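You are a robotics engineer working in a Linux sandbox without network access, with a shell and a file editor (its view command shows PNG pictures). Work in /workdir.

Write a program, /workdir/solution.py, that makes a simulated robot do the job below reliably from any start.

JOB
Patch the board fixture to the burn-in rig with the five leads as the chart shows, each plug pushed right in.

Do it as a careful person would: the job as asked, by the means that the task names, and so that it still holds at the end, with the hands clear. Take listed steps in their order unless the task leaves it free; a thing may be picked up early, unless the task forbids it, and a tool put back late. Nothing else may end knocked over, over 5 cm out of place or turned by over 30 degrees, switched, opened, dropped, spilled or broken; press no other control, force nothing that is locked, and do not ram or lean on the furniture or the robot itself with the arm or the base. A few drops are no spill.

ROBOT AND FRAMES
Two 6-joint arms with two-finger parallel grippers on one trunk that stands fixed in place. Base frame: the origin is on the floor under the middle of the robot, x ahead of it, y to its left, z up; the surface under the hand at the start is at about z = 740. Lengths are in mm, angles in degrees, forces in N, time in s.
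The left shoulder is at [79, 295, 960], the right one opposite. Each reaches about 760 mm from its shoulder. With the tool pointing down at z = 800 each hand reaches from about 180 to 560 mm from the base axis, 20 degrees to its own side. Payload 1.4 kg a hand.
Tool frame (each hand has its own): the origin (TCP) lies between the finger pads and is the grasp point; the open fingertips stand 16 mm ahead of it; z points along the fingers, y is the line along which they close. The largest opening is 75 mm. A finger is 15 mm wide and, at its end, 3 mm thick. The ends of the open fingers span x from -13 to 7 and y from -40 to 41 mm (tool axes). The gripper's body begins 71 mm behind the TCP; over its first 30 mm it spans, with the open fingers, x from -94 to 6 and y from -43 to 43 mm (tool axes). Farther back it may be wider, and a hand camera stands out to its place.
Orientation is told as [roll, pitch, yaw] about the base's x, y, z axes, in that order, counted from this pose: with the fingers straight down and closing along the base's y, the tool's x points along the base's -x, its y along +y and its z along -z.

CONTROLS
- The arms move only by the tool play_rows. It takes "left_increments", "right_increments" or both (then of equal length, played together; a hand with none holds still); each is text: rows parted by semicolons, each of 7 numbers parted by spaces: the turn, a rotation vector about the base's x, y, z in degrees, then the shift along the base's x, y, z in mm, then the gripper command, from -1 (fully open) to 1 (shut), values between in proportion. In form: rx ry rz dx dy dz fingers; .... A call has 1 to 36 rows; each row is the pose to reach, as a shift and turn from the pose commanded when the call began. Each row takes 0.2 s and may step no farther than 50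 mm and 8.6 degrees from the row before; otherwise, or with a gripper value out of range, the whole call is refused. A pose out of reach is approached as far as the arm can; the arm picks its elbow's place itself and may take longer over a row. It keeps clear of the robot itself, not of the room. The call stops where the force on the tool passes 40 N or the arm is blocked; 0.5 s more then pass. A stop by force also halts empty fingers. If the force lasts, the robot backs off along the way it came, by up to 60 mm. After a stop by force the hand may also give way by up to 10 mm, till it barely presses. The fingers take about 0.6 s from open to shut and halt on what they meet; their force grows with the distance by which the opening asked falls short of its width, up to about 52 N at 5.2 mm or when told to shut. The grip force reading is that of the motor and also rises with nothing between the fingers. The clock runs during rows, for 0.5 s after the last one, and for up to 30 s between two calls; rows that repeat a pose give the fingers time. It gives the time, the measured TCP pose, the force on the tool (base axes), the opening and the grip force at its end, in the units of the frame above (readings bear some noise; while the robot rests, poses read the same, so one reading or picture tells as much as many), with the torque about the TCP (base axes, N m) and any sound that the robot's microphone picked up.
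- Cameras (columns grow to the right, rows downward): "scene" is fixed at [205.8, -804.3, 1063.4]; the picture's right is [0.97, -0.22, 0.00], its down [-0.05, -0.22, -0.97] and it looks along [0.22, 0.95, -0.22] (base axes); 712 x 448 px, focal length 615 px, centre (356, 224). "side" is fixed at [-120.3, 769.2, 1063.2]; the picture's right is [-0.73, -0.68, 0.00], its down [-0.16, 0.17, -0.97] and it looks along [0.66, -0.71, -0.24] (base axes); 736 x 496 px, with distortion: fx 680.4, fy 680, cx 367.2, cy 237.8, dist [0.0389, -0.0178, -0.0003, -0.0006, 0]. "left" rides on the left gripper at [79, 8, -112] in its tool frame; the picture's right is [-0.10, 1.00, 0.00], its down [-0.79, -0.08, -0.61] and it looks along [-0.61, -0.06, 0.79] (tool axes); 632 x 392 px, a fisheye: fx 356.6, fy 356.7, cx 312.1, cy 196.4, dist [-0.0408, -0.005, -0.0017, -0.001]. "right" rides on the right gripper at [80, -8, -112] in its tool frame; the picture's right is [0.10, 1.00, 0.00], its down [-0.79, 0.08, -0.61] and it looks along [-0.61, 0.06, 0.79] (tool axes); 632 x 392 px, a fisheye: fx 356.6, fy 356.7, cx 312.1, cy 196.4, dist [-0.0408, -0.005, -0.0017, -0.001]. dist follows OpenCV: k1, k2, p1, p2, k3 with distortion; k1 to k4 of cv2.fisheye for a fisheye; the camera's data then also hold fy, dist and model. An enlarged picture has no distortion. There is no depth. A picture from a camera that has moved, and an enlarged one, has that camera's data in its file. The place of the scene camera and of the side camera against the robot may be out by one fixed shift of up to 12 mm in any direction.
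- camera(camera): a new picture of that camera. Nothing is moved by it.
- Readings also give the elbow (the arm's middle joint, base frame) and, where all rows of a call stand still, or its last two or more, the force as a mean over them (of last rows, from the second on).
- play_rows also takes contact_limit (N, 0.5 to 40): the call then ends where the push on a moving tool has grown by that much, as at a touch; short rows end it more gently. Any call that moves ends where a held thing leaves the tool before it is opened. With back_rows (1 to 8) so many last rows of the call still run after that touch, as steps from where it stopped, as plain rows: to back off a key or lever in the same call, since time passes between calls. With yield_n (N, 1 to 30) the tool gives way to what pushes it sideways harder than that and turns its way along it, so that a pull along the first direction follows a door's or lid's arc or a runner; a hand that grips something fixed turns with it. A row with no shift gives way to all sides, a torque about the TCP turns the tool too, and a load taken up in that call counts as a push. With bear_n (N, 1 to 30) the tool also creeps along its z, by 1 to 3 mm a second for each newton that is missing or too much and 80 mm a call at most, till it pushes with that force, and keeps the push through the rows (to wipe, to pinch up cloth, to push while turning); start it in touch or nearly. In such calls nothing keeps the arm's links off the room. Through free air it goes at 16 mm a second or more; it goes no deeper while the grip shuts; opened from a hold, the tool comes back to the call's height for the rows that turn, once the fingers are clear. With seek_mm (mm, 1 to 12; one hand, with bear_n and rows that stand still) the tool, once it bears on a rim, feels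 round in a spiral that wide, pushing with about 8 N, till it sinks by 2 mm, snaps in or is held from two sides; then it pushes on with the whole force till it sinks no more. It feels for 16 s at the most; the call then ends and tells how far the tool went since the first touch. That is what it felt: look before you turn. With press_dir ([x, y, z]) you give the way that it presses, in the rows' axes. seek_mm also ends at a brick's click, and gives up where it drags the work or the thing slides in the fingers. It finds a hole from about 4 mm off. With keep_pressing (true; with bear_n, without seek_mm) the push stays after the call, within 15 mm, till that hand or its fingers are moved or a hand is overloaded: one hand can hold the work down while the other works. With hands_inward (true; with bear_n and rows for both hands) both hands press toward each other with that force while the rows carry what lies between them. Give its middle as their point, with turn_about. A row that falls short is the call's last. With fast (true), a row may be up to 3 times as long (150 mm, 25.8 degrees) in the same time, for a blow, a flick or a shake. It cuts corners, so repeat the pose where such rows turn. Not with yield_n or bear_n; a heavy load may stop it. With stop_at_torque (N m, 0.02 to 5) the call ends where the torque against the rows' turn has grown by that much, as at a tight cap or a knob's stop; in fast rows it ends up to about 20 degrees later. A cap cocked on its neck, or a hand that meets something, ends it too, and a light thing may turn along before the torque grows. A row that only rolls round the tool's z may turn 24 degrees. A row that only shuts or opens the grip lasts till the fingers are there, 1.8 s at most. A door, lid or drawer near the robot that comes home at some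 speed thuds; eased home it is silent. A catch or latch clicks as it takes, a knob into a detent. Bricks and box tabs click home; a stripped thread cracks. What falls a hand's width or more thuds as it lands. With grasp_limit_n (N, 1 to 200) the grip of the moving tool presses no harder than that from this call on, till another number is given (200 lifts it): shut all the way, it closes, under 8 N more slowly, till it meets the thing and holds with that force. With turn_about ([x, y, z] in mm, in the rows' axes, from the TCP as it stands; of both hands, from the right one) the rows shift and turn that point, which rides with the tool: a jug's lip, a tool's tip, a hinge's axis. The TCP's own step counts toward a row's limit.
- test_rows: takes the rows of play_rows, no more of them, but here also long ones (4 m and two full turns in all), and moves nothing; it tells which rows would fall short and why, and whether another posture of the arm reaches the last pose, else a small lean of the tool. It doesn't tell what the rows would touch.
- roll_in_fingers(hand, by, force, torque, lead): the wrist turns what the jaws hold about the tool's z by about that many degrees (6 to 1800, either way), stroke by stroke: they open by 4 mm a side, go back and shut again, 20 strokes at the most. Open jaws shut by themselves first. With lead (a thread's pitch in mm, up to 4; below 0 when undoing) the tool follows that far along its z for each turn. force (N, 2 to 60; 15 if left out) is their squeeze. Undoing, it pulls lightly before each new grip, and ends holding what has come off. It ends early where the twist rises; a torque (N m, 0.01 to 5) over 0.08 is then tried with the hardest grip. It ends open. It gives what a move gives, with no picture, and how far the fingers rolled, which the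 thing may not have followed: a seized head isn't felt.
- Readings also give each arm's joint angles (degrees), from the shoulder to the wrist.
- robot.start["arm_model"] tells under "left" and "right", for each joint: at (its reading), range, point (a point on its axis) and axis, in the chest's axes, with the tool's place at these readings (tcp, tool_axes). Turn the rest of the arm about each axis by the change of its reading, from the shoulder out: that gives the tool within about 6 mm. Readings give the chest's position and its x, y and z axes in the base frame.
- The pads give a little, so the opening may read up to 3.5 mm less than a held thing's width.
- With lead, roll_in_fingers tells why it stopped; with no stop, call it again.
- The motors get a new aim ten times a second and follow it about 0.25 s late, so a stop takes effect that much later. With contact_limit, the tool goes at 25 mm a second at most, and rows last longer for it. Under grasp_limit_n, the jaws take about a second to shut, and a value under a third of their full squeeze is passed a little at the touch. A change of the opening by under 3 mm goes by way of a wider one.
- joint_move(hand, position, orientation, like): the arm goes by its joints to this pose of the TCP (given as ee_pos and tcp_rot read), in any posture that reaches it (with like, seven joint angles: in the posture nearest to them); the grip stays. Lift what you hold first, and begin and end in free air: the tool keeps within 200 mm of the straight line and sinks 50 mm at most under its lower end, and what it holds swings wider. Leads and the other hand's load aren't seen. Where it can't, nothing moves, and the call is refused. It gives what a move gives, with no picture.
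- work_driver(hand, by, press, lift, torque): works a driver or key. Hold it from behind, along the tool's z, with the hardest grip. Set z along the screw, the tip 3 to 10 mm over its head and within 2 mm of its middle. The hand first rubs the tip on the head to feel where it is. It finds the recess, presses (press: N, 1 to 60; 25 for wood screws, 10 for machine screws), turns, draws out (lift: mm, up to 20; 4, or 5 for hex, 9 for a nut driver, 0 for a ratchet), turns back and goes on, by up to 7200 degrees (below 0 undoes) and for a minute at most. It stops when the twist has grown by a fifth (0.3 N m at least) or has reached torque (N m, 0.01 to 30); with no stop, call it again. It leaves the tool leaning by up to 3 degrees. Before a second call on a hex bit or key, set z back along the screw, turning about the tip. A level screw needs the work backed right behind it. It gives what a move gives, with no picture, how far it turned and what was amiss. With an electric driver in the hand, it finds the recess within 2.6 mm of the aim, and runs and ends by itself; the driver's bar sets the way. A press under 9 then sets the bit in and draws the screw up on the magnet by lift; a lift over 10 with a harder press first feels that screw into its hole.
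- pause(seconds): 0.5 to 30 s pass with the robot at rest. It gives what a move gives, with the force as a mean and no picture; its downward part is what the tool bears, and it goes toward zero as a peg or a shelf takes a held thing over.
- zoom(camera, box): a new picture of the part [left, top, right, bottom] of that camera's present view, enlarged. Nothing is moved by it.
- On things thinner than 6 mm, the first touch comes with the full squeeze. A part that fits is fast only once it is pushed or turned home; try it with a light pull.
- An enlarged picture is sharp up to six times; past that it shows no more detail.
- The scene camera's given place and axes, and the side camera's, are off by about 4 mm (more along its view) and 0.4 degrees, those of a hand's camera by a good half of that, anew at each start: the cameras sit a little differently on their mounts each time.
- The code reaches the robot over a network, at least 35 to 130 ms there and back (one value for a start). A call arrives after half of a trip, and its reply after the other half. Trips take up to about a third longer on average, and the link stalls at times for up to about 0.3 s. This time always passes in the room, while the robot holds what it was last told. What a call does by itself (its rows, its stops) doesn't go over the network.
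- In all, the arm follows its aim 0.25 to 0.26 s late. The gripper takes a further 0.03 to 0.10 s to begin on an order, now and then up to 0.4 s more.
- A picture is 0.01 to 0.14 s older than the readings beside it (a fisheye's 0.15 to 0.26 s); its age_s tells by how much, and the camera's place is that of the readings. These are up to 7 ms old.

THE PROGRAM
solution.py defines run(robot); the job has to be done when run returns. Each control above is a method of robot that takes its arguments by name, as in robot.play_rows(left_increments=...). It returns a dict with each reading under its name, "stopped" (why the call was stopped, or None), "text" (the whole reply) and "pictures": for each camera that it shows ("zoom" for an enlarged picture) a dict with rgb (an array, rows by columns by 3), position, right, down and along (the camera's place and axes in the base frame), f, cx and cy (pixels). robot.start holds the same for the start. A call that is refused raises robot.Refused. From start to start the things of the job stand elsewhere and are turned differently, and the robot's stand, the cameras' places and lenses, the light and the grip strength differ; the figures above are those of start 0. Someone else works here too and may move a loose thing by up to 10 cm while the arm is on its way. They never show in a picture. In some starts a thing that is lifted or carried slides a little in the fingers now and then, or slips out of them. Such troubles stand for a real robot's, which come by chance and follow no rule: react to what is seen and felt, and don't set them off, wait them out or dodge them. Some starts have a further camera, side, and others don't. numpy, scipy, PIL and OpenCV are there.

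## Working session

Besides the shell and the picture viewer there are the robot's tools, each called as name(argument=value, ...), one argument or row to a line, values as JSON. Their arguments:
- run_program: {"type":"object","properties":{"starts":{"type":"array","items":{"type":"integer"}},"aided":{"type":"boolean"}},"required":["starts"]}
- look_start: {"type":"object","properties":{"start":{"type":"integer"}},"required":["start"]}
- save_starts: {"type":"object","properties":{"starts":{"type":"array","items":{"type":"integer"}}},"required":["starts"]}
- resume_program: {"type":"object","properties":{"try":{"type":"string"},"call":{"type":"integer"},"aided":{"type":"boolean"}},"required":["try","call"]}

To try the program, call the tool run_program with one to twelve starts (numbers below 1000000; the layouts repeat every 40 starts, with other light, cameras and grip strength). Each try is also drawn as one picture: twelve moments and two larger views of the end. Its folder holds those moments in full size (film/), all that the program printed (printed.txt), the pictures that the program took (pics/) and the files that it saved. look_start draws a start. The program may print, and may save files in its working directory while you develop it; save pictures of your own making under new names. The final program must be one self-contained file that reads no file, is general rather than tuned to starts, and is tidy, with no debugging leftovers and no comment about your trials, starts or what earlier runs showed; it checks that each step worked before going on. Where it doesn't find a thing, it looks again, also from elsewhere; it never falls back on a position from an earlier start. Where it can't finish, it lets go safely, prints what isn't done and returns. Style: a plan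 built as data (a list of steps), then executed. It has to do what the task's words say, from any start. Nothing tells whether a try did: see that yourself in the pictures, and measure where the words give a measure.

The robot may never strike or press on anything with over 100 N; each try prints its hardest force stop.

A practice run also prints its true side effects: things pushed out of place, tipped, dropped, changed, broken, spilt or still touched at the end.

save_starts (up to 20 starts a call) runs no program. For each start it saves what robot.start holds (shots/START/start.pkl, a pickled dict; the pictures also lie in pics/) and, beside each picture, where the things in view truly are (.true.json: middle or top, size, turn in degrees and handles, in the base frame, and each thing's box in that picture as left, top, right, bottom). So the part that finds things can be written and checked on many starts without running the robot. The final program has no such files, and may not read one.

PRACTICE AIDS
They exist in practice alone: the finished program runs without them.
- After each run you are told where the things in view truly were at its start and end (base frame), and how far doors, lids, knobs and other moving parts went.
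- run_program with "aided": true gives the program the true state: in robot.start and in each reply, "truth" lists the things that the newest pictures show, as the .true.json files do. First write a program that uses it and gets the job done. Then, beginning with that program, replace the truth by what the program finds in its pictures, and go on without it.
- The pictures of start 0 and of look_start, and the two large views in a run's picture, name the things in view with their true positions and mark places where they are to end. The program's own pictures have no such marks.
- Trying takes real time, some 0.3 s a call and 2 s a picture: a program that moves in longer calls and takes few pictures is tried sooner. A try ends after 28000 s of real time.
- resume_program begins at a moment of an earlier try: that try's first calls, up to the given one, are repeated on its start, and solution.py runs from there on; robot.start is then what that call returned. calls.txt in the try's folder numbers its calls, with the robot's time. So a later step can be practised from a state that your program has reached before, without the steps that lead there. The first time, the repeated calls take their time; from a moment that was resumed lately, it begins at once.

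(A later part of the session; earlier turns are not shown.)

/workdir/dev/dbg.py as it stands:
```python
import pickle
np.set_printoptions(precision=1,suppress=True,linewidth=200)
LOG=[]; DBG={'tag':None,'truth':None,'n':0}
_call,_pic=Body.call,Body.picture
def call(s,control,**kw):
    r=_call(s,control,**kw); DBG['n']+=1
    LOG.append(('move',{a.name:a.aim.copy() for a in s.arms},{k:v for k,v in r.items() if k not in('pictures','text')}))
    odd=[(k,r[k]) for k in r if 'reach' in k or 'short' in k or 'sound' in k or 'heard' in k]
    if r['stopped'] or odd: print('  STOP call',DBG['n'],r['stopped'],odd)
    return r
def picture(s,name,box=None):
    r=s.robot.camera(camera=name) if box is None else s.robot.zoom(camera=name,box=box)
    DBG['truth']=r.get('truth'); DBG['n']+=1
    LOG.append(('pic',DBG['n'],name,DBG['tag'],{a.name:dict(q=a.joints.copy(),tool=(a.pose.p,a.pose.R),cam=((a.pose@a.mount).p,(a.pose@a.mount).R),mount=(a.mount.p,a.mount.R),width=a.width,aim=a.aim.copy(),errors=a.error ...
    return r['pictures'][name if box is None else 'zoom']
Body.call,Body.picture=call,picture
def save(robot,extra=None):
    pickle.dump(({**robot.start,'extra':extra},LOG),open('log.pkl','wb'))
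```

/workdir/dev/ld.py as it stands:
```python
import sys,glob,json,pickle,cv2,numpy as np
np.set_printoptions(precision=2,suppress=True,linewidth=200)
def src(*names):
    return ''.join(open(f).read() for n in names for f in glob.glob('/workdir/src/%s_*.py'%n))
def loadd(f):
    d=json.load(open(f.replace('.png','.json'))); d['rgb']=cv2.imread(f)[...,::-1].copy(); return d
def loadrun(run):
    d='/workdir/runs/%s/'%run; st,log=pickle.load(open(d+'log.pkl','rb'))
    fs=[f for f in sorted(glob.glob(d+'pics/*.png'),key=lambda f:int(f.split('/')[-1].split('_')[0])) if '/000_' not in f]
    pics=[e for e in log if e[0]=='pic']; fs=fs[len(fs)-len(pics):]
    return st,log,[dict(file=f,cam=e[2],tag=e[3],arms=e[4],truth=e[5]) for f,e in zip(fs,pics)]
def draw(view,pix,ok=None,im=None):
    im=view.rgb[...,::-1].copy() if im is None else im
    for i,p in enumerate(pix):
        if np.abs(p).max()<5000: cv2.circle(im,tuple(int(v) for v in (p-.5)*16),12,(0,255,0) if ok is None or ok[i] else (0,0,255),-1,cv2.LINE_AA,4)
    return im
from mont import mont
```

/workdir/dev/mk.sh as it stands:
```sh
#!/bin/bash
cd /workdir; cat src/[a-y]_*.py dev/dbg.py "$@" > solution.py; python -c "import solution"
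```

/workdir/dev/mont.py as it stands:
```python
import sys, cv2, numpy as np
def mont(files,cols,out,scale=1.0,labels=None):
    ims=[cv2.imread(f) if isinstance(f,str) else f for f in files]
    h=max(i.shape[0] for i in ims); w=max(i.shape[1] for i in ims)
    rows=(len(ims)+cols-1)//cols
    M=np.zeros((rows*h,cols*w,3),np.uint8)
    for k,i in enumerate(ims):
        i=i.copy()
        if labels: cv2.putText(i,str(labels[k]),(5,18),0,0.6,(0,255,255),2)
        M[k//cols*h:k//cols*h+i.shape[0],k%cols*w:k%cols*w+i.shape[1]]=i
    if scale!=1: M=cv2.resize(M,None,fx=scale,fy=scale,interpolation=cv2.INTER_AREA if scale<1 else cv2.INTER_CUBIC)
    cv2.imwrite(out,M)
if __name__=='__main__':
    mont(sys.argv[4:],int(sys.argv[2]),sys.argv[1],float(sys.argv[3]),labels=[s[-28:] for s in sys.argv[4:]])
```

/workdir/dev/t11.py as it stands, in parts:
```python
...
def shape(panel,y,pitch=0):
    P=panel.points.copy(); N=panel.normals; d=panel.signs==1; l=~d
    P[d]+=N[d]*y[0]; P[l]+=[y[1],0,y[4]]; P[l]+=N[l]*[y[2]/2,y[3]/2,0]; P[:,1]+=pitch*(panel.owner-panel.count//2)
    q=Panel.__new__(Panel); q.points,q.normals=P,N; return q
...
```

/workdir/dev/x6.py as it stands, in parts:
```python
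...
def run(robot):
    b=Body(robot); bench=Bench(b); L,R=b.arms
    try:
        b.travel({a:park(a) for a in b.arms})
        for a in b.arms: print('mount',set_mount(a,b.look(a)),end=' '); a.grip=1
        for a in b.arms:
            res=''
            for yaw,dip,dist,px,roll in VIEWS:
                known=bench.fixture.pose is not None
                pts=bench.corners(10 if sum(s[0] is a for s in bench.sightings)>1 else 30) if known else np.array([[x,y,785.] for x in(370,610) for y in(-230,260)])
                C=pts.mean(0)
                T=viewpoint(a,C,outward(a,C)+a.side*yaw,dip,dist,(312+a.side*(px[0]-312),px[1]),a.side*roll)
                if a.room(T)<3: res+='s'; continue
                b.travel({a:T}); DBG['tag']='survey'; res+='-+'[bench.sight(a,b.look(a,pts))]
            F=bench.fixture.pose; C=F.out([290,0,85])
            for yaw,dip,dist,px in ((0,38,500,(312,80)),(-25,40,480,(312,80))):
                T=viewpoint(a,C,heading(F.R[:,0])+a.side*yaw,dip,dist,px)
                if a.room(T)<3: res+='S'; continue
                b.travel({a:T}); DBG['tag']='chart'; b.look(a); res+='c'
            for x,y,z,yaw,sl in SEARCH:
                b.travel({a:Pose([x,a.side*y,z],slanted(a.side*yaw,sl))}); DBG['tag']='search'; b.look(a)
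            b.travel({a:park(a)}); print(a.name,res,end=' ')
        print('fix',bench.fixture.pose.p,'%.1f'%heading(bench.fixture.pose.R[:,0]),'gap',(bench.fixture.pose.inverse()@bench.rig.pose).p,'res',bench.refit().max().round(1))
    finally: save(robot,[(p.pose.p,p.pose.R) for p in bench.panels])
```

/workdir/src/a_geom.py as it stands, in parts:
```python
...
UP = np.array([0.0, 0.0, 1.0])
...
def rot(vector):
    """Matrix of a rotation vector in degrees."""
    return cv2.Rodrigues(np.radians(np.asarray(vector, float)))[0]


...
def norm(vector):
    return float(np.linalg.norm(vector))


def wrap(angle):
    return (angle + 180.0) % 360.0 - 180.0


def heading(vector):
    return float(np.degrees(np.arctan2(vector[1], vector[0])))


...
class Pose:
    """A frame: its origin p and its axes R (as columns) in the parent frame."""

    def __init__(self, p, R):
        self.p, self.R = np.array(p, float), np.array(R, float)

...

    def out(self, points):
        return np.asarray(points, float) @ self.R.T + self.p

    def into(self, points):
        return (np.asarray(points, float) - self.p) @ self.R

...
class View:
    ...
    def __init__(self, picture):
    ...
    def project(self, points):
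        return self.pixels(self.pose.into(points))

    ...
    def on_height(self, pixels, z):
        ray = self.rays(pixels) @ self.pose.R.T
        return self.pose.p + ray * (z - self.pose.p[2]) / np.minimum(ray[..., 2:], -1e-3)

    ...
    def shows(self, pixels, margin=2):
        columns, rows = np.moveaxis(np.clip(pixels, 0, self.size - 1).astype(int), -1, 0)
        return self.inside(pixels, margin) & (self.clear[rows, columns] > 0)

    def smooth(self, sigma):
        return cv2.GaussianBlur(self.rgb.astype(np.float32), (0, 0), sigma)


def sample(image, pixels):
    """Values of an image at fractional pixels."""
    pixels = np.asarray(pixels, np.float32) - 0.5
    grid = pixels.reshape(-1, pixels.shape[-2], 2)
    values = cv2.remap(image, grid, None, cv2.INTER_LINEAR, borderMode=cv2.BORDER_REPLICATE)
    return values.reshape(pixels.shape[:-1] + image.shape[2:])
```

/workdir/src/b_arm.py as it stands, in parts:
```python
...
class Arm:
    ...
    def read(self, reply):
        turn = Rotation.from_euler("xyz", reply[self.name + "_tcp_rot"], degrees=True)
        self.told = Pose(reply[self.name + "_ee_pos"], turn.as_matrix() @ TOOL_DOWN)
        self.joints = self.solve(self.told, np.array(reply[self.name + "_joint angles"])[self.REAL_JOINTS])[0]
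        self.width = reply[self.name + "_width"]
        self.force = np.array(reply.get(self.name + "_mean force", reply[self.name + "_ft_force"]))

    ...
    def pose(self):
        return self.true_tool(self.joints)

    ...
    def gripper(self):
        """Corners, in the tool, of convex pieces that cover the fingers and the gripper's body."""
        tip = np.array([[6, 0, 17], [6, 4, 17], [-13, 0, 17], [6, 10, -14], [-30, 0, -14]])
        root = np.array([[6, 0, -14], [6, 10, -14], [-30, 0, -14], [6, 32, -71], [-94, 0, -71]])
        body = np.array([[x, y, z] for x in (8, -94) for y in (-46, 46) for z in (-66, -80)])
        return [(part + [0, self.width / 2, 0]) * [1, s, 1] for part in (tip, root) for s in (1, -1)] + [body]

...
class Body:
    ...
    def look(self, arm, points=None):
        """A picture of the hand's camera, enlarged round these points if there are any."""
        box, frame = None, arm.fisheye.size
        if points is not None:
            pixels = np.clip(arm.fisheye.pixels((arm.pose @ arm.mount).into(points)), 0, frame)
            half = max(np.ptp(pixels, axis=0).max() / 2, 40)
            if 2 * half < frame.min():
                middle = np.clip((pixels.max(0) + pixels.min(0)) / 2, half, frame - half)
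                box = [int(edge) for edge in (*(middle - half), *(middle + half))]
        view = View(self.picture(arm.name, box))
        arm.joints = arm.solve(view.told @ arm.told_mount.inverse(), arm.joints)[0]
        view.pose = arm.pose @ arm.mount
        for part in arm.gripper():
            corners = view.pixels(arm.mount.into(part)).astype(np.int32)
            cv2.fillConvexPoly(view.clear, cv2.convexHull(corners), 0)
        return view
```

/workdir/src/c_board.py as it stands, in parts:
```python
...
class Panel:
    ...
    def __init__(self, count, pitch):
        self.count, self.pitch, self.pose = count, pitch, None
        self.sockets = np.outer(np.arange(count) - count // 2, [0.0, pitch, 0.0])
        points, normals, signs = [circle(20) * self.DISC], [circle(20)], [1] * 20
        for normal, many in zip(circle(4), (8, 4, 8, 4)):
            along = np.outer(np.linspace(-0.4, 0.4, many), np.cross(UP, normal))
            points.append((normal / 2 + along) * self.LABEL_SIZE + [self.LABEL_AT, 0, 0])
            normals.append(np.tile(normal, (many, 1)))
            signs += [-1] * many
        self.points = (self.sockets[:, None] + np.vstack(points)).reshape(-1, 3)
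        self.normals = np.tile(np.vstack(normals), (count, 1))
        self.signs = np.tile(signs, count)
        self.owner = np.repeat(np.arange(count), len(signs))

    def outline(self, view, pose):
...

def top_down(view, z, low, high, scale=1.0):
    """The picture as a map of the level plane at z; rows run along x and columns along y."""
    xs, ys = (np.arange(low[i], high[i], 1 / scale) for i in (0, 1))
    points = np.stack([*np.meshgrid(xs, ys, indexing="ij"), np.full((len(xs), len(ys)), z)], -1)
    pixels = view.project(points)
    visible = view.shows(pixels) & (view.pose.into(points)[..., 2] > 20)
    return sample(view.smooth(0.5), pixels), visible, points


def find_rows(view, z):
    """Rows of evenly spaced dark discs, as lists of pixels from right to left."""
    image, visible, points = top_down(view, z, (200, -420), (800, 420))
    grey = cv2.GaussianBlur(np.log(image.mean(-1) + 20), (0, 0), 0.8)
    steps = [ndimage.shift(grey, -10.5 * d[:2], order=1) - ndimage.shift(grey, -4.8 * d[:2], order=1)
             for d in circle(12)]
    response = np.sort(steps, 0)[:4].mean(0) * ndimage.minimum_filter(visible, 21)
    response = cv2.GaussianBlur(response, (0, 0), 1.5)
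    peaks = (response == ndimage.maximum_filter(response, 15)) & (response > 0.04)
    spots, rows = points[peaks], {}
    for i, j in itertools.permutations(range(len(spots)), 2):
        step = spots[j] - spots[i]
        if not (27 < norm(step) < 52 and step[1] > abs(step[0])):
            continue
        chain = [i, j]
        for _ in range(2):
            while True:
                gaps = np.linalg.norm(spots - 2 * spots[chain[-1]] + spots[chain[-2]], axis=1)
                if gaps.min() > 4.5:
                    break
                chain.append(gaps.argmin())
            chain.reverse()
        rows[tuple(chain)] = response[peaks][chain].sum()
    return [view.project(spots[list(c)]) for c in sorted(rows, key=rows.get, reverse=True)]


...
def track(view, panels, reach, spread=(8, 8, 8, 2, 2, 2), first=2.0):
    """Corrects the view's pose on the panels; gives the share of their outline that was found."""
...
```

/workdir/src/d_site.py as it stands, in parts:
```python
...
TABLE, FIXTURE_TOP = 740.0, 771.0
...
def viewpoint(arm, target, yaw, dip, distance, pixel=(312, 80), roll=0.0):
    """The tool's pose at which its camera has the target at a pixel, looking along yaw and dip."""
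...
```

View /workdir/pics/m.png

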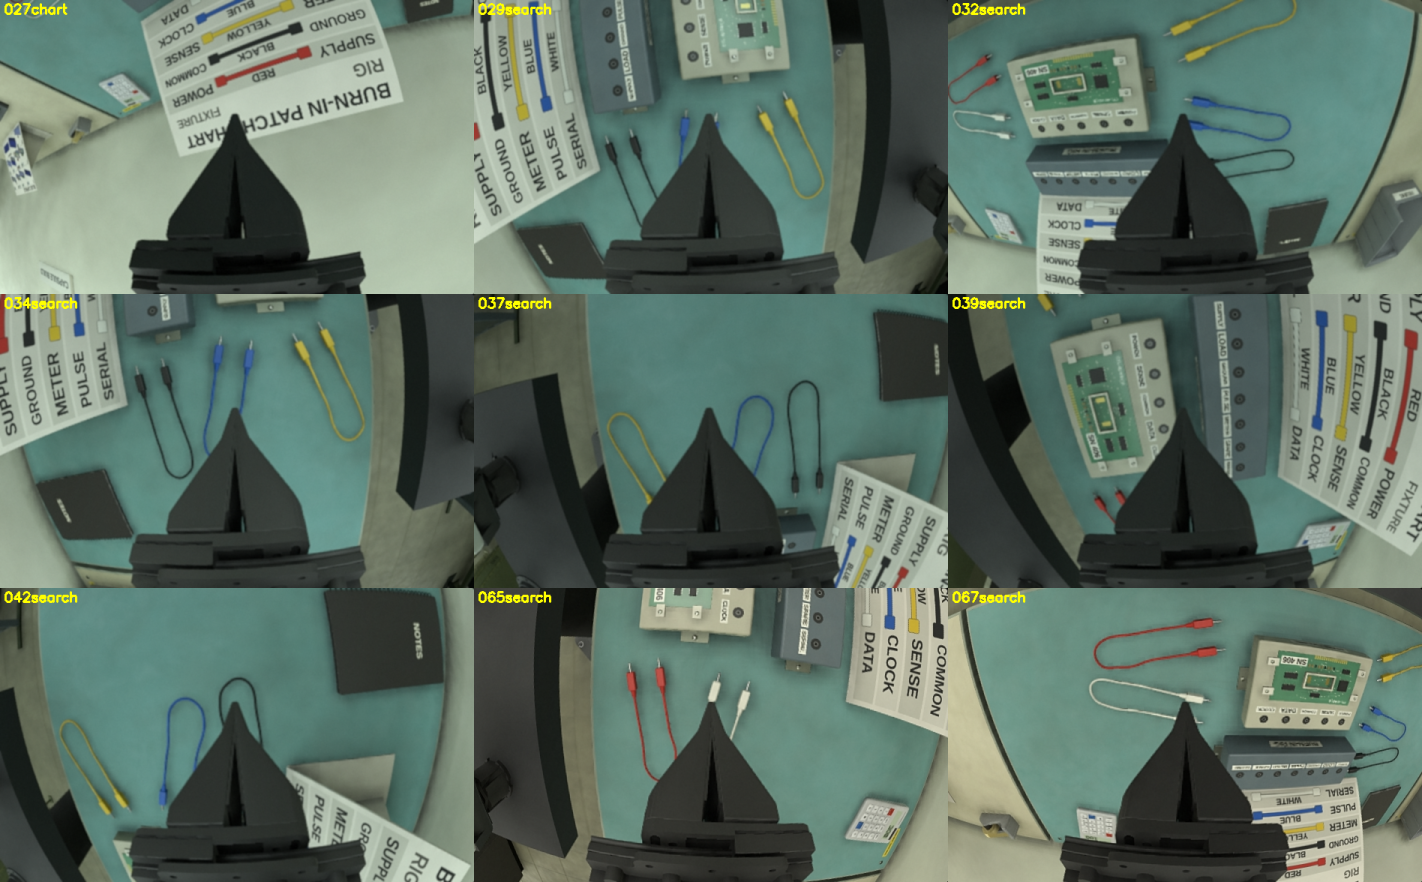

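```bash
cd /workdir; python - <<'E'
s=open('dev/x6.py').read()
s=s.replace("for yaw,dip,dist,px in ((0,38,500,(312,80)),(-25,40,480,(312,80))):","for yaw,dip,dist,px,roll in ((-15,30,500,(450,120),-30),(0,20,500,(480,180),-30),(-30,20,500,(144,180),30)):")
s=s.replace("T=viewpoint(a,C,heading(F.R[:,0])+a.side*yaw,dip,dist,px)","T=viewpoint(a,C,heading(F.R[:,0])+a.side*yaw,dip,dist,(312+a.side*(px[0]-312),px[1]),a.side*roll)")
s=s.replace("b.look(a); res+='c'","b.look(a); res+='c'; DBG['tag']='chartz'; [b.look(a,F.out([[208+h*.73,v,h-31] for h in (0,210) for v in (0,s*300)])) for s in (1,-1)]")
open('dev/x6.py','w').write(s)
E
dev/mk.sh dev/j2.py dev/x6.py
```

```text
(no output)
```

run_program(
  starts=[1,6,10,14,23,28],
  aided=true,
)

```text
start 1: the program ran to its end; ended at 146 s after 79 calls; force stops 0; side effects: none; picture: runs/025_start1/film.png
truly, at the start (base frame, mm): red lead middle [396.0, -381.0, 743.0]; red plug middle [439.0, -287.0, 746.0], turned -52.0 degrees; red plug middle [396.0, -278.0, 746.0], turned -44.0 degrees; black lead middle [600.0, 230.0, 743.0]; black plug middle [612.0, 127.0, 746.0], turned -99.0 degrees; black plug middle [568.0, 132.0, 746.0], turned -90.0 degrees; yellow lead middle [305.0, 237.0, 743.0]; yellow plug middle [351.0, 144.0, 746.0], turned -51.0 degrees; yellow plug middle [308.0, 134.0, 746.0], turned -80.0 degrees; blue lead middle [468.0, 248.0, 743.0]; blue plug middle [514.0, 155.0, 746.0], turned -69.0 degrees; blue plug middle [471.0, 144.0, 746.0], turned -103.0 degrees; white lead middle [496.0, -428.0, 743.0]; white plug middle [540.0, -334.0, 746.0], turned -72.0 degrees; white plug middle [497.0, -325.0, 746.0], turned -68.0 degrees
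truly, at the end (base frame, mm): red lead middle [396.0, -381.0, 743.0]; red plug middle [439.0, -287.0, 746.0], turned -52.0 degrees; red plug middle [396.0, -278.0, 746.0], turned -44.0 degrees; black lead middle [600.0, 230.0, 743.0]; black plug middle [612.0, 127.0, 746.0], turned -99.0 degrees; black plug middle [568.0, 132.0, 746.0], turned -90.0 degrees; yellow lead middle [305.0, 237.0, 743.0]; yellow plug middle [351.0, 144.0, 746.0], turned -51.0 degrees; yellow plug middle [308.0, 134.0, 746.0], turned -80.0 degrees; blue lead middle [468.0, 248.0, 743.0]; blue plug middle [514.0, 155.0, 746.0], turned -69.0 degrees; blue plug middle [471.0, 144.0, 746.0], turned -103.0 degrees; white lead middle [496.0, -428.0, 743.0]; white plug middle [540.0, -334.0, 746.0], turned -72.0 degrees; white plug middle [497.0, -325.0, 746.0], turned -68.0 degrees
mount True mount True left ---++ss+ccc right ++++++s+ccc fix [470.3 -61.  771.1] 1.5 gap [101.8   0.   25.1] res 3.3

start 6: the program ran to its end; ended at 148 s after 83 calls; force stops 0; side effects: none; picture: runs/025_start6/film.png
truly, at the start (base frame, mm): red lead middle [397.0, -377.0, 743.0]; red plug middle [419.0, -275.0, 746.0], turned -39.0 degrees; red plug middle [375.0, -275.0, 746.0], turned -32.0 degrees; black lead middle [515.0, 218.0, 743.0]; black plug middle [590.0, 146.0, 746.0], turned -53.0 degrees; black plug middle [553.0, 121.0, 746.0], turned -58.0 degrees; yellow lead middle [384.0, 330.0, 744.0]; yellow plug middle [361.0, 221.0, 746.0], turned 5.0 degrees; yellow plug middle [321.0, 258.0, 746.0], turned -28.0 degrees; blue lead middle [416.0, 329.0, 744.0]; blue plug middle [462.0, 238.0, 746.0], turned -151.0 degrees; blue plug middle [424.0, 226.0, 746.0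], turned -78.0 degrees; white lead middle [507.0, -332.0, 743.0]; white plug middle [534.0, -231.0, 746.0], turned -62.0 degrees; white plug middle [490.0, -229.0, 746.0], turned -58.0 degrees; patch chart middle [690.0, -135.0, 873.0], turned -93.0 degrees
truly, at the end (base frame, mm): red lead middle [397.0, -377.0, 743.0]; red plug middle [419.0, -275.0, 746.0], turned -39.0 degrees; red plug middle [375.0, -275.0, 746.0], turned -32.0 degrees; black lead middle [515.0, 218.0, 743.0]; black plug middle [590.0, 146.0, 746.0], turned -53.0 degrees; black plug middle [553.0, 121.0, 746.0], turned -58.0 degrees; yellow lead middle [384.0, 330.0, 744.0]; yellow plug middle [361.0, 221.0, 746.0], turned 5.0 degrees; yellow plug middle [321.0, 258.0, 746.0], turned -28.0 degrees; blue lead middle [416.0, 329.0, 744.0]; blue plug middle [462.0, 238.0, 746.0], turned -151.0 degrees; blue plug middle [424.0, 226.0, 746.0], turned -78.0 degrees; white lead middle [507.0, -332.0, 743.0]; white plug middle [534.0, -231.0, 746.0], turned -62.0 degrees; white plug middle [490.0, -229.0, 746.0], turned -58.0 degrees
mount True mount True left ++++++s+ccc right ++++++++ccc fix [399.3 -36.6 771.3] -0.1 gap [101.8   0.   25.1] res 3.6

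start 10: the program ran to its end; ended at 142 s after 81 calls; force stops 0; side effects: none; picture: runs/025_start10/film.png
truly, at the start (base frame, mm): red lead middle [353.0, -245.0, 743.0]; red plug middle [426.0, -171.0, 746.0], turned -72.0 degrees; red plug middle [389.0, -148.0, 746.0], turned -64.0 degrees; black lead middle [559.0, 352.0, 743.0]; black plug middle [560.0, 249.0, 746.0], turned -105.0 degrees; black plug middle [517.0, 258.0, 746.0], turned -96.0 degrees; yellow lead middle [373.0, 353.0, 744.0]; yellow plug middle [327.0, 259.0, 746.0], turned -43.0 degrees; yellow plug middle [294.0, 290.0, 746.0], turned -82.0 degrees; blue lead middle [406.0, 376.0, 743.0]; blue plug middle [473.0, 297.0, 746.0], turned -18.0 degrees; blue plug middle [434.0, 276.0, 746.0], turned -61.0 degrees; white lead middle [526.0, -325.0, 743.0]; white plug middle [527.0, -221.0, 746.0], turned -47.0 degrees; white plug middle [484.0, -230.0, 746.0], turned -43.0 degrees; patch chart middle [721.0, -30.0, 873.0], turned -76.0 degrees
truly, at the end (base frame, mm): red lead middle [353.0, -245.0, 743.0]; red plug middle [426.0, -171.0, 746.0], turned -72.0 degrees; red plug middle [389.0, -148.0, 746.0], turned -64.0 degrees; black lead middle [559.0, 352.0, 743.0]; black plug middle [560.0, 249.0, 746.0], turned -105.0 degrees; black plug middle [517.0, 258.0, 746.0], turned -96.0 degrees; yellow lead middle [373.0, 353.0, 744.0]; yellow plug middle [327.0, 259.0, 746.0], turned -43.0 degrees; yellow plug middle [294.0, 290.0, 746.0], turned -82.0 degrees; blue lead middle [406.0, 376.0, 743.0]; blue plug middle [473.0, 297.0, 746.0], turned -18.0 degrees; blue plug middle [434.0, 276.0, 746.0], turned -61.0 degrees; white lead middle [526.0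, -325.0, 743.0]; white plug middle [527.0, -221.0, 746.0], turned -47.0 degrees; white plug middle [484.0, -230.0, 746.0], turned -43.0 degrees
mount True mount True left ++++++s+ccc right ++++++s+ccc fix [413.1  12.3 771. ] -1.7 gap [101.8   0.   25.1] res 3.8

start 14: the program ran to its end; ended at 144 s after 81 calls; force stops 0; side effects: none; picture: runs/025_start14/film.png
truly, at the start (base frame, mm): red lead middle [434.0, -338.0, 743.0]; red plug middle [461.0, -238.0, 746.0], turned -42.0 degrees; red plug middle [417.0, -236.0, 746.0], turned -35.0 degrees; black lead middle [596.0, 359.0, 743.0]; black plug middle [586.0, 256.0, 746.0], turned -111.0 degrees; black plug middle [544.0, 269.0, 746.0], turned -102.0 degrees; yellow lead middle [374.0, 285.0, 743.0]; yellow plug middle [357.0, 183.0, 746.0], turned -87.0 degrees; yellow plug middle [316.0, 199.0, 746.0], turned -115.0 degrees; blue lead middle [463.0, 304.0, 743.0]; blue plug middle [494.0, 205.0, 746.0], turned -78.0 degrees; blue plug middle [450.0, 201.0, 746.0], turned -112.0 degrees; white lead middle [594.0, -305.0, 743.0]; white plug middle [667.0, -231.0, 746.0], turned -91.0 degrees; white plug middle [630.0, -207.0, 746.0], turned -87.0 degrees; patch chart middle [733.0, 84.0, 873.0], turned -90.0 degrees
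truly, at the end (base frame, mm): red lead middle [434.0, -338.0, 743.0]; red plug middle [461.0, -238.0, 746.0], turned -42.0 degrees; red plug middle [417.0, -236.0, 746.0], turned -35.0 degrees; black lead middle [596.0, 359.0, 743.0]; black plug middle [586.0, 256.0, 746.0], turned -111.0 degrees; black plug middle [544.0, 269.0, 746.0], turned -102.0 degrees; yellow lead middle [374.0, 285.0, 743.0]; yellow plug middle [357.0, 183.0, 746.0], turned -87.0 degrees; yellow plug middle [316.0, 199.0, 746.0], turned -115.0 degrees; blue lead middle [463.0, 304.0, 743.0]; blue plug middle [494.0, 205.0, 746.0], turned -78.0 degrees; blue plug middle [450.0, 201.0, 746.0], turned -112.0 degrees; white lead middle [594.0, -305.0, 743.0]; white plug middle [667.0, -231.0, 746.0], turned -91.0 degrees; white plug middle [630.0, -207.0, 746.0], turned -87.0 degrees
mount True mount True left ++++++s+ccc right ++++++s+ccc fix [462.7  16.7 771. ] -0.5 gap [101.8   0.   25.1] res 3.7

start 23: the program ran to its end; ended at 146 s after 79 calls; force stops 0; side effects: none; picture: runs/025_start23/film.png
truly, at the start (base frame, mm): red lead middle [436.0, -412.0, 743.0]; red plug middle [426.0, -309.0, 746.0], turned -21.0 degrees; red plug middle [384.0, -322.0, 746.0], turned -14.0 degrees; black lead middle [552.0, 268.0, 743.0]; black plug middle [603.0, 178.0, 746.0], turned -77.0 degrees; black plug middle [561.0, 165.0, 746.0], turned -67.0 degrees; yellow lead middle [352.0, 188.0, 743.0]; yellow plug middle [407.0, 100.0, 746.0], turned -45.0 degrees; yellow plug middle [366.0, 85.0, 746.0], turned -74.0 degrees; blue lead middle [486.0, 252.0, 743.0]; blue plug middle [503.0, 150.0, 746.0], turned -86.0 degrees; blue plug middle [459.0, 151.0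, 746.0], turned -119.0 degrees; white lead middle [535.0, -402.0, 743.0]; white plug middle [528.0, -299.0, 746.0], turned -43.0 degrees; white plug middle [486.0, -311.0, 746.0], turned -39.0 degrees
truly, at the end (base frame, mm): red lead middle [436.0, -412.0, 743.0]; red plug middle [426.0, -309.0, 746.0], turned -21.0 degrees; red plug middle [384.0, -322.0, 746.0], turned -14.0 degrees; black lead middle [552.0, 268.0, 743.0]; black plug middle [603.0, 178.0, 746.0], turned -77.0 degrees; black plug middle [561.0, 165.0, 746.0], turned -67.0 degrees; yellow lead middle [352.0, 188.0, 743.0]; yellow plug middle [407.0, 100.0, 746.0], turned -45.0 degrees; yellow plug middle [366.0, 85.0, 746.0], turned -74.0 degrees; blue lead middle [486.0, 252.0, 743.0]; blue plug middle [503.0, 150.0, 746.0], turned -86.0 degrees; blue plug middle [459.0, 151.0, 746.0], turned -119.0 degrees; white lead middle [535.0, -402.0, 743.0]; white plug middle [528.0, -299.0, 746.0], turned -43.0 degrees; white plug middle [486.0, -311.0, 746.0], turned -39.0 degrees
mount True mount True left ---++ss+ccc right ++++++s+ccc fix [464.8 -81.1 770.9] -1.0 gap [101.8   0.   25.1] res 3.8

start 28: the program ran to its end; ended at 150 s after 83 calls; force stops 0; side effects: none; picture: runs/025_start28/film.png
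truly, at the start (base frame, mm): red lead middle [375.0, -306.0, 743.0]; red plug middle [410.0, -209.0, 746.0], turned -47.0 degrees; red plug middle [366.0, -203.0, 746.0], turned -40.0 degrees; black lead middle [535.0, 348.0, 743.0]; black plug middle [554.0, 246.0, 746.0], turned -95.0 degrees; black plug middle [510.0, 247.0, 746.0], turned -86.0 degrees; yellow lead middle [345.0, 358.0, 743.0]; yellow plug middle [374.0, 258.0, 746.0], turned -61.0 degrees; yellow plug middle [330.0, 255.0, 746.0], turned -90.0 degrees; blue lead middle [449.0, 388.0, 743.0]; blue plug middle [475.0, 288.0, 746.0], turned -81.0 degrees; blue plug middle [431.0, 286.0, 746.0], turned -114.0 degrees; white lead middle [634.0, -261.0, 743.0]; white plug middle [631.0, -158.0, 746.0], turned -45.0 degrees; white plug middle [588.0, -168.0, 746.0], turned -41.0 degrees
truly, at the end (base frame, mm): red lead middle [375.0, -306.0, 743.0]; red plug middle [410.0, -209.0, 746.0], turned -47.0 degrees; red plug middle [366.0, -203.0, 746.0], turned -40.0 degrees; black lead middle [535.0, 348.0, 743.0]; black plug middle [554.0, 246.0, 746.0], turned -95.0 degrees; black plug middle [510.0, 247.0, 746.0], turned -86.0 degrees; yellow lead middle [345.0, 358.0, 743.0]; yellow plug middle [374.0, 258.0, 746.0], turned -61.0 degrees; yellow plug middle [330.0, 255.0, 746.0], turned -90.0 degrees; blue lead middle [449.0, 388.0, 743.0]; blue plug middle [475.0, 288.0, 746.0], turned -81.0 degrees; blue plug middle [431.0, 286.0, 746.0], turned -114.0 degrees; white lead middle [634.0, -261.0, 743.0]; white plug middle [631.0, -158.0, 746.0], turned -45.0 degrees; white plug middle [588.0, -168.0, 746.0], turned -41.0 degrees
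mount True mount True left ++++++++ccc right ++++++s+ccc fix [406.9  25.4 771.2] 0.8 gap [101.8   0.   25.1] res 3.7
```

```bash
cd /workdir/dev; python - <<'E'
from ld import *
fs=[]
st,log,pics=loadrun('025_start1'); fs+=[p['file'] for p in pics if p['tag']=='survey'][:3]
for r in ('025_start10','025_start14'):
    st,log,pics=loadrun(r); fs+=[p['file'] for p in pics if p['tag']=='chart'][:6:2]
fs+=[p['file'] for p in pics if p['tag']=='chartz'][:3]
ims=[cv2.imread(f) for f in fs]; ims=[cv2.resize(i,None,fx=392/i.shape[0],fy=392/i.shape[0],interpolation=cv2.INTER_AREA) for i in ims]
mont(ims,3,'../pics/m.png',.75)
E
```

```text
(no output)
```

View /workdir/pics/m.png

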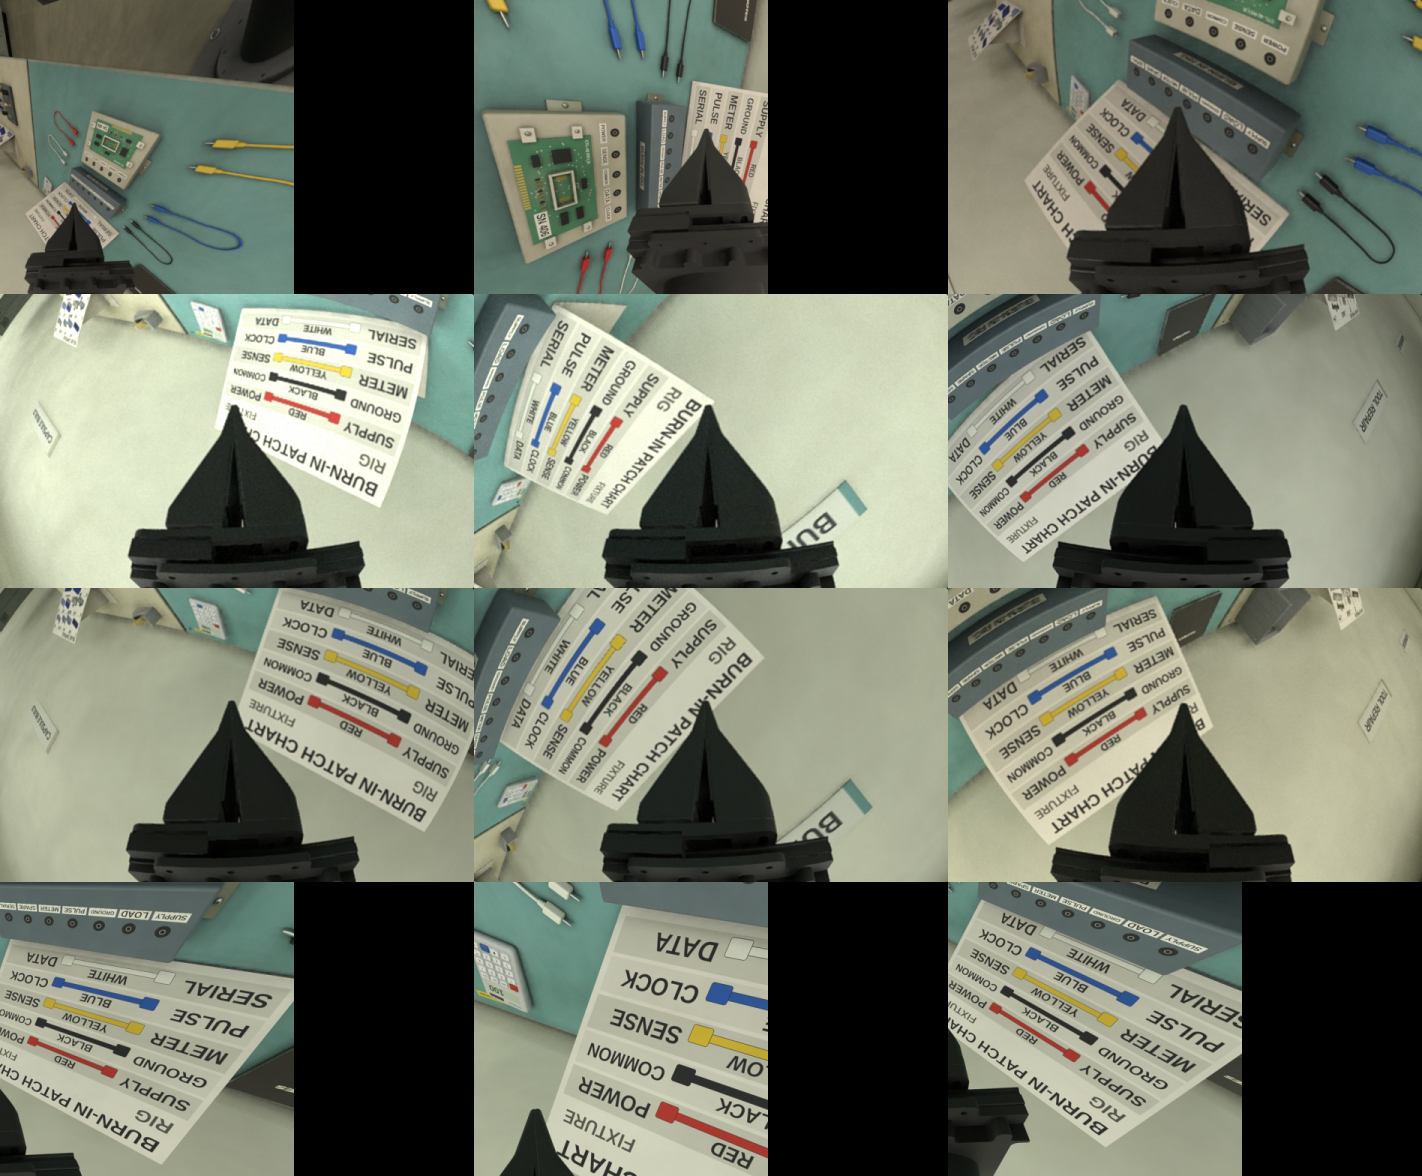

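```bash
cd /workdir; python - <<'E'
s=open('src/a_geom.py').read()
s=s.replace('''    def smooth(self, sigma):
        return cv2.GaussianBlur(self.rgb.astype(np.float32), (0, 0), sigma)
''','''    def smooth(self, sigma):
        return cv2.GaussianBlur(self.rgb.astype(np.float32), (0, 0), sigma)

    def flattened(self, plane, rows, columns):
        """The picture as a map of a frame's x-y plane, where it shows that, and the map's points."""
        grid = np.meshgrid(rows, columns, [0.0], indexing="ij")
        points = plane.out(np.stack(grid, -1)[:, :, 0])
        pixels = self.project(points)
        visible = self.shows(pixels) & (self.pose.into(points)[..., 2] > 20)
        return sample(self.smooth(0.5), pixels), visible, points
''')
s=s.replace('''    def out(self, points):''','''    def out(self, points):''')
s=s.replace('''    def __init__(self, p, R):
        self.p, self.R''','''    def __init__(self, p=(0, 0, 0), R=np.eye(3)):
        self.p, self.R''')
open('src/a_geom.py','w').write(s)
s=open('src/c_board.py').read()
a=s.index('def top_down'); b=s.index('def find_rows')
s=s[:a]+s[b:]
s=s.replace("image, visible, points = top_down(view, z, (200, -420), (800, 420))","image, visible, points = view.flattened(Pose(z * UP), np.arange(200, 800), np.arange(-420, 420))")
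s=s.replace('''        self.owner = np.repeat(np.arange(count), len(signs))
''','''        self.words, self.legibility = [None] * count, np.zeros(count)

    def socket(self, index):
        return self.pose.out(self.sockets[index])

    def note_labels(self, view):
        """Keeps the sharpest picture so far of the word on each label."""
        for k, socket in enumerate(self.sockets):
            label = self.pose @ Pose(socket + [self.LABEL_AT, 0, 0], rot([0, 0, 180]))
            image, visible, points = view.flattened(label, np.arange(-4.2, 4.3, 0.2), np.arange(-15.8, 15.9, 0.2))
            corners = view.project(points[[0, 0, -1], [0, -1, 0]])
            legibility = norm(corners[1] - corners[0]) * norm(corners[2] - corners[0]) * visible.all()
            if legibility > self.legibility[k]:
                grey = image.mean(-1)
                rows, columns = np.nonzero(grey < np.percentile(grey, [3, 90]).mean())
                self.words[k] = grey[max(rows.min() - 3, 0):rows.max() + 4, max(columns.min() - 2, 0):columns.max() + 3]
                self.legibility[k] = legibility
''')
open('src/c_board.py','w').write(s)
s=open('src/b_arm.py').read()
s=s.replace("if 2 * half < frame.min():","if half < 165:")
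open('src/b_arm.py','w').write(s)
E
cat > src/f_chart.py <<'E'
# ---------------------------------------------------------------- the chart

CHART_FOOT, CHART_LEAN, CHART_WIDTH = 208.0, 36.0, 420.0     # the foot is counted from the fixture's sockets
HUES = {"red": 0.0, "yellow": 50.0, "blue": 218.0}


def colour_name(rgb, ground):
    """The colour of a lead or of its picture, beside a ground of this brightness."""
    hue, saturation, value = cv2.cvtColor(np.float32([[rgb]]), cv2.COLOR_RGB2HSV)[0, 0]
    if saturation > 0.4 and value > 0.45 * ground:
        return min(HUES, key=lambda name: abs(wrap(hue - HUES[name])))
    return "white" if value > 0.8 * ground else "black"


def chart_map(view, fixture):
    """The leaning chart as seen from in front, a pixel to a millimetre, and the points of that map."""
    maps = []
    for yaw in range(-21, 22, 3):
        foot = fixture @ Pose([CHART_FOOT, 0, TABLE - FIXTURE_TOP], rot([0, 0, yaw]))
        board = foot @ Pose(R=rot([0, CHART_LEAN - 90, 0]) @ rot([0, 0, 180]))
        image, visible, points = view.flattened(board, np.arange(-300, 40), np.arange(-380, 380))
        image[~visible] = np.median(image[visible], axis=0) if visible.any() else 0
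        grey = cv2.GaussianBlur(np.log(image.mean(-1) + 20), (0, 0), 1.5)
        edges = np.diff(grey, axis=0) * ndimage.minimum_filter(visible, 9)[1:]
        maps.append(((ndimage.uniform_filter1d(edges, 200, axis=1) ** 4).sum(), image, points))
    return max(maps, key=lambda entry: entry[0])[1:]


def word_scores(grey, word):
    """How well a word matches with its middle at each pixel, and its width there."""
    best, widths = np.zeros(grey.shape, np.float32), np.zeros(grey.shape)
    for width, stretch in itertools.product(np.geomspace(55, 125, 24), (0.88, 1.0, 1.14)):
        size = int(width), int(width * stretch * word.shape[0] / word.shape[1])
        score = cv2.matchTemplate(grey, cv2.resize(word, size, interpolation=cv2.INTER_AREA), cv2.TM_CCOEFF_NORMED)
        place = np.s_[size[1] // 2:size[1] // 2 + score.shape[0], size[0] // 2:size[0] // 2 + score.shape[1]]
        widths[place] = np.where(score > best[place], width, widths[place])
        best[place] = np.maximum(score, best[place])
    return best, widths


def read_chart(view, fixture, rig):
    """The chart's lines as (colour, rig socket, fixture socket), and the middle of its lines.

    The words are found by the pictures of the sockets' labels. Gives None if the reading is unsure.
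    """
    image, points = chart_map(view, fixture.pose)
    grey = cv2.GaussianBlur(image.mean(-1), (0, 0), 0.8)
    rig_scores, rig_widths = (np.array(part) for part in zip(*(word_scores(grey, word) for word in rig.words)))
    lines, middles, sureness = [], [], []
    for socket, word in enumerate(fixture.words):
        scores, widths = word_scores(grey, word)
        row, column = np.unravel_index(scores.argmax(), scores.shape)
        top, left = max(row - 16, 0), max(column - 380, 0)
        band = rig_scores[:, top:row + 17, left:max(column - 200, left + 1)]
        partner, there, start = np.unravel_index(band.argmax(), band.shape) + np.array([0, top, left])
        ends = np.array([[start + rig_widths[partner, there, start] / 2, there], [column - widths[row, column] / 2, row]])
        between = ends[0] + np.linspace(0.2, 0.8, 30)[:, None] * (ends[1] - ends[0])
        strip = np.median(sample(image, between + np.arange(-4, 16)[:, None, None] * [0, 1]), axis=1)
        ground = np.median(strip.max(1)[[0, 1, -2, -1]])
        lines.append((colour_name(strip[strip.min(1).argmin()], ground), int(partner), socket))
        middles.append(points[row, int(ends[:, 0].mean())])
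        sureness += [scores.max(), band.max()]
    print(np.round(sureness,2))
    apart = np.diff(np.sort(np.array(middles)[:, 2])).min() > 20
    if apart and min(sureness) > 0.6 and all(len(set(part)) == len(lines) for part in zip(*lines)):
        return lines, np.mean(middles, axis=0)
    return None


E
cat >> dev/ld.py <<'E'
def view_of(p,G):
    v=G['View'](loadd(p['file'])); A=p['arms'][p['cam']]; v.pose=G['Pose'](*A['cam']); m=G['Pose'](*A['mount'])
    class X: width=A['width']
    for part in G['Arm'].gripper(X): cv2.fillConvexPoly(v.clear,cv2.convexHull(v.pixels(m.into(part)).astype(np.int32)),0)
    return v
def panels_of(st,G):
    P=G['Panel'](5,40.),G['Panel'](7,36.)
    for p,e in zip(P,st['extra']): p.pose=G['Pose'](*e)
    return P
E
cd dev; cat > w3.py <<'E'
from ld import *
import time
exec(src('a','b','c','d','e','f'))
ims=[]
for r in sys.argv[1:]:
    st,log,pics=loadrun(r); P=panels_of(st,globals())
    for p in pics:
        if p['tag']=='survey':
            v=view_of(p,globals()); track(v,P,14,first=5.); sh,_=track(v,P,2)
            if sh>.78: [q.note_labels(v) for q in P]
    W=[np.uint8(cv2.cvtColor(w,cv2.COLOR_GRAY2BGR)) for q in P for w in q.words]; mont(W,6,'../pics/m1.png',.8); ims.append(cv2.imread('../pics/m1.png'))
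    for p in pics:
        if p['tag']=='chart':
            v=view_of(p,globals()); t=time.time(); R=read_chart(v,*P); print(r,R and (sorted(R[0])==sorted([('red',6,4),('black',4,2),('yellow',2,3),('blue',3,0),('white',0,1)]),R[1]),'%.1f'%(time.time()-t))
            ims.append(np.uint8(chart_map(v,P[0].pose)[0][...,::-1]))
mont(ims[:8],2,'../pics/m.png',.8)
E
python w3.py 025_start10 025_start14
```

```text
[0.81 0.95 0.81 0.9  0.8  0.95 0.8  0.94 0.79 0.94]
025_start10 (True, array([705.46, -36.11, 839.69])) 6.8
[0.85 0.95 0.85 0.92 0.86 0.96 0.85 0.92 0.82 0.93]
025_start10 (True, array([713.36, -38.06, 844.86])) 6.4
[0.75 0.95 0.74 0.9  0.75 0.92 0.75 0.96 0.7  0.92]
025_start10 (True, array([704.6 , -25.83, 841.79])) 6.8
[0.92 0.95 0.92 0.9  0.92 0.92 0.93 0.96 0.93 0.94]
025_start10 (True, array([702.23, -50.6 , 835.96])) 5.7
[0.9  0.95 0.88 0.93 0.89 0.93 0.9  0.96 0.89 0.94]
025_start10 (True, array([707.39, -55.35, 841.79])) 7.6
[0.9  0.93 0.6  0.92 0.94 0.92 0.95 0.94 0.92 0.91]
025_start10 (True, array([708.29, -60.31, 835.8 ])) 6.1
[0.9  0.85 0.9  0.7  0.89 0.95 0.89 0.95 0.9  0.94]
025_start14 (True, array([727.92,  84.67, 822.8 ])) 6.7
[0.92 0.65 0.94 0.41 0.93 0.93 0.94 0.93 0.93 0.92]
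025_start14 None 7.1
[0.91 0.61 0.91 0.4  0.89 0.94 0.9  0.93 0.88 0.96]
025_start14 None 6.4
[0.92 0.91 0.93 0.69 0.93 0.89 0.95 0.93 0.91 0.85]
025_start14 (True, array([731.27,  93.98, 822.31])) 7.4
[0.94 0.93 0.94 0.92 0.93 0.9  0.92 0.95 0.9  0.88]
025_start14 (True, array([745.31,  88.29, 836.23])) 5.9
[0.94 0.88 0.95 0.83 0.93 0.84 0.93 0.88 0.92 0.79]
025_start14 (True, array([735.48,  91.35, 828.14])) 8.6
```

View /workdir/pics/m.png

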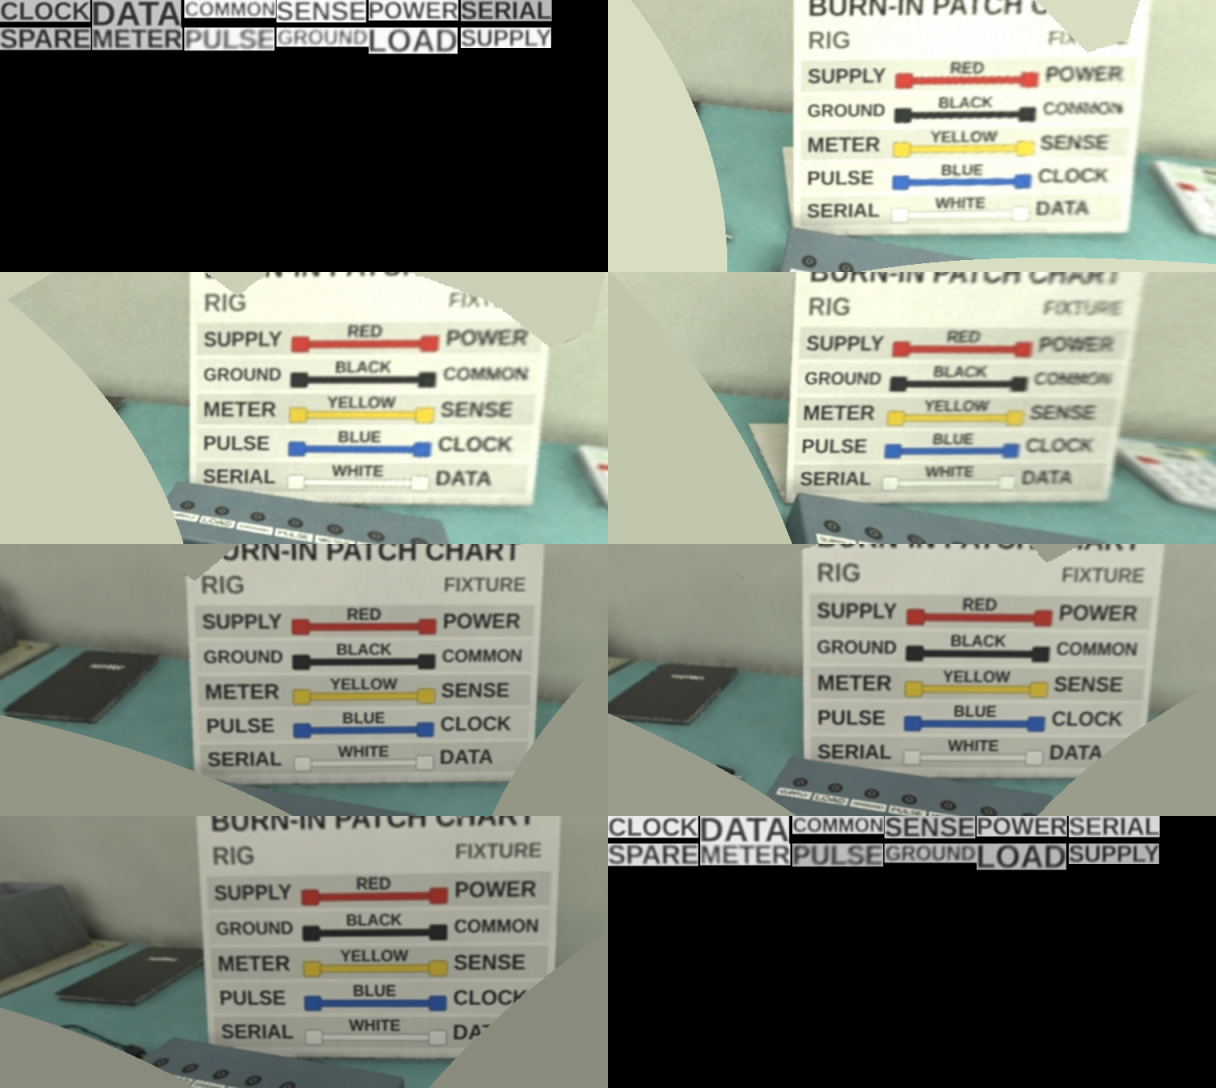

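```bash
cd /workdir; sed -i '/print(np.round(sureness,2))/d; s/min(sureness) > 0.6 /min(sureness) > 0.72 /; s/np.geomspace(55, 125, 24)/np.geomspace(60, 120, 18)/' src/f_chart.py; cd dev; python w3.py 025_start1 025_start6 025_start23 025_start28 | cut -c1-80 | awk '{printf "%s | ", $0; if (NR%3==0) print ""}' | sed 's/025_start//g; s/array//g'
cat > w4.py <<'E'
from ld import *
exec(src('a','b','c','d','e','f'))
import collections
S=collections.defaultdict(list)
for r in sorted(glob.glob('../runs/02[45]_start*')):
    r=r.split('/')[-1]; st,log,pics=loadrun(r)
    for p in pics:
        if p['tag']!='search': continue
        v=view_of(p,globals()); im,vis,pts=v.flattened(Pose(746*UP),np.arange(150,800.,2),np.arange(-520,520.,2)); 
        vis&=np.linalg.norm(pts-v.pose.p,axis=-1)<600; mat=np.median(im[vis],axis=0); S['mat'].append(np.r_[mat,mat,0,0])
        for t in p['truth']:
            if 'plug' in t['name'] and 'box' in t:
                b=t['box']; px=np.array([[(b[0]+b[2])/2,(b[1]+b[3])/2]])
                if v.shows(px,10)[0]:
                    c=sample(v.smooth(1),px)[0]; e=v.on_height(px,746)[0]-t['centre']; S[t['name']].append(np.r_[c,mat,e[:2]])
for k,a in S.items():
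    a=np.array(a); h=cv2.cvtColor(np.float32(a[None,:,:3]),cv2.COLOR_RGB2HSV)[0]; rel=np.log(a[:,:3]+10)-np.log(a[:,3:6]+10); h[:,0]=wrap(h[:,0]-HUES.get(k.split()[0],100))
    print(k,len(a),'hue',np.percentile(h[:,0],[3,50,97]),'sat',np.percentile(h[:,1],[3,50,97]),'val',np.percentile(h[:,2]/a[:,3:6].max(1),[3,50,97]),'rel',np.median(rel,0),rel.std(0),'err',np.percentile(np.linalg.norm(a[:,6:],axis=1),[50,95]))
E
python w4.py
```

```text
1 (True, ([740.1 , -90.16, 826.48])) 6.0 | 1 (True, ([746.43, -82.12, 834.89])) 5.9 | 1 (True, ([737.53, -87.07, 824.86])) 6.0 | 
1 (True, ([743.66, -62.64, 830.36])) 6.4 | 1 (True, ([747.05, -65.93, 834.41])) 4.8 | 1 (True, ([746.46, -63.32, 834.24])) 5.7 | 
6 (True, ([ 669.63, -153.96,  826.35])) 6.9 | 6 (True, ([ 681.68, -148.22,  834.76])) 7.0 | 6 (True, ([ 671.28, -155.16,  828.61])) 6.8 | 
6 None 6.0 | 6 None 6.2 | 6 None 6.2 | 
23 (True, ([ 750.67, -184.55,  826.94])) 6.9 | 23 (True, ([ 760.94, -178.51,  834.38])) 6.0 | 23 None 5.8 | 
23 None 5.8 | 23 None 6.5 | 23 None 5.5 | 
28 None 6.8 | 28 None 5.9 | 28 None 6.1 | 
28 (True, ([677.28, 133.12, 828.27])) 4.6 | 28 (True, ([690.02, 131.03, 838.3 ])) 7.0 | 28 (True, ([680.51, 129.37, 832.64])) 6.2 | 
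mat 120 hue [35.92 57.8  76.82] sat [0.18 0.25 0.3 ] val [1. 1. 1.] rel [0. 0. 0.] [0. 0. 0.] err [0. 0.]
```

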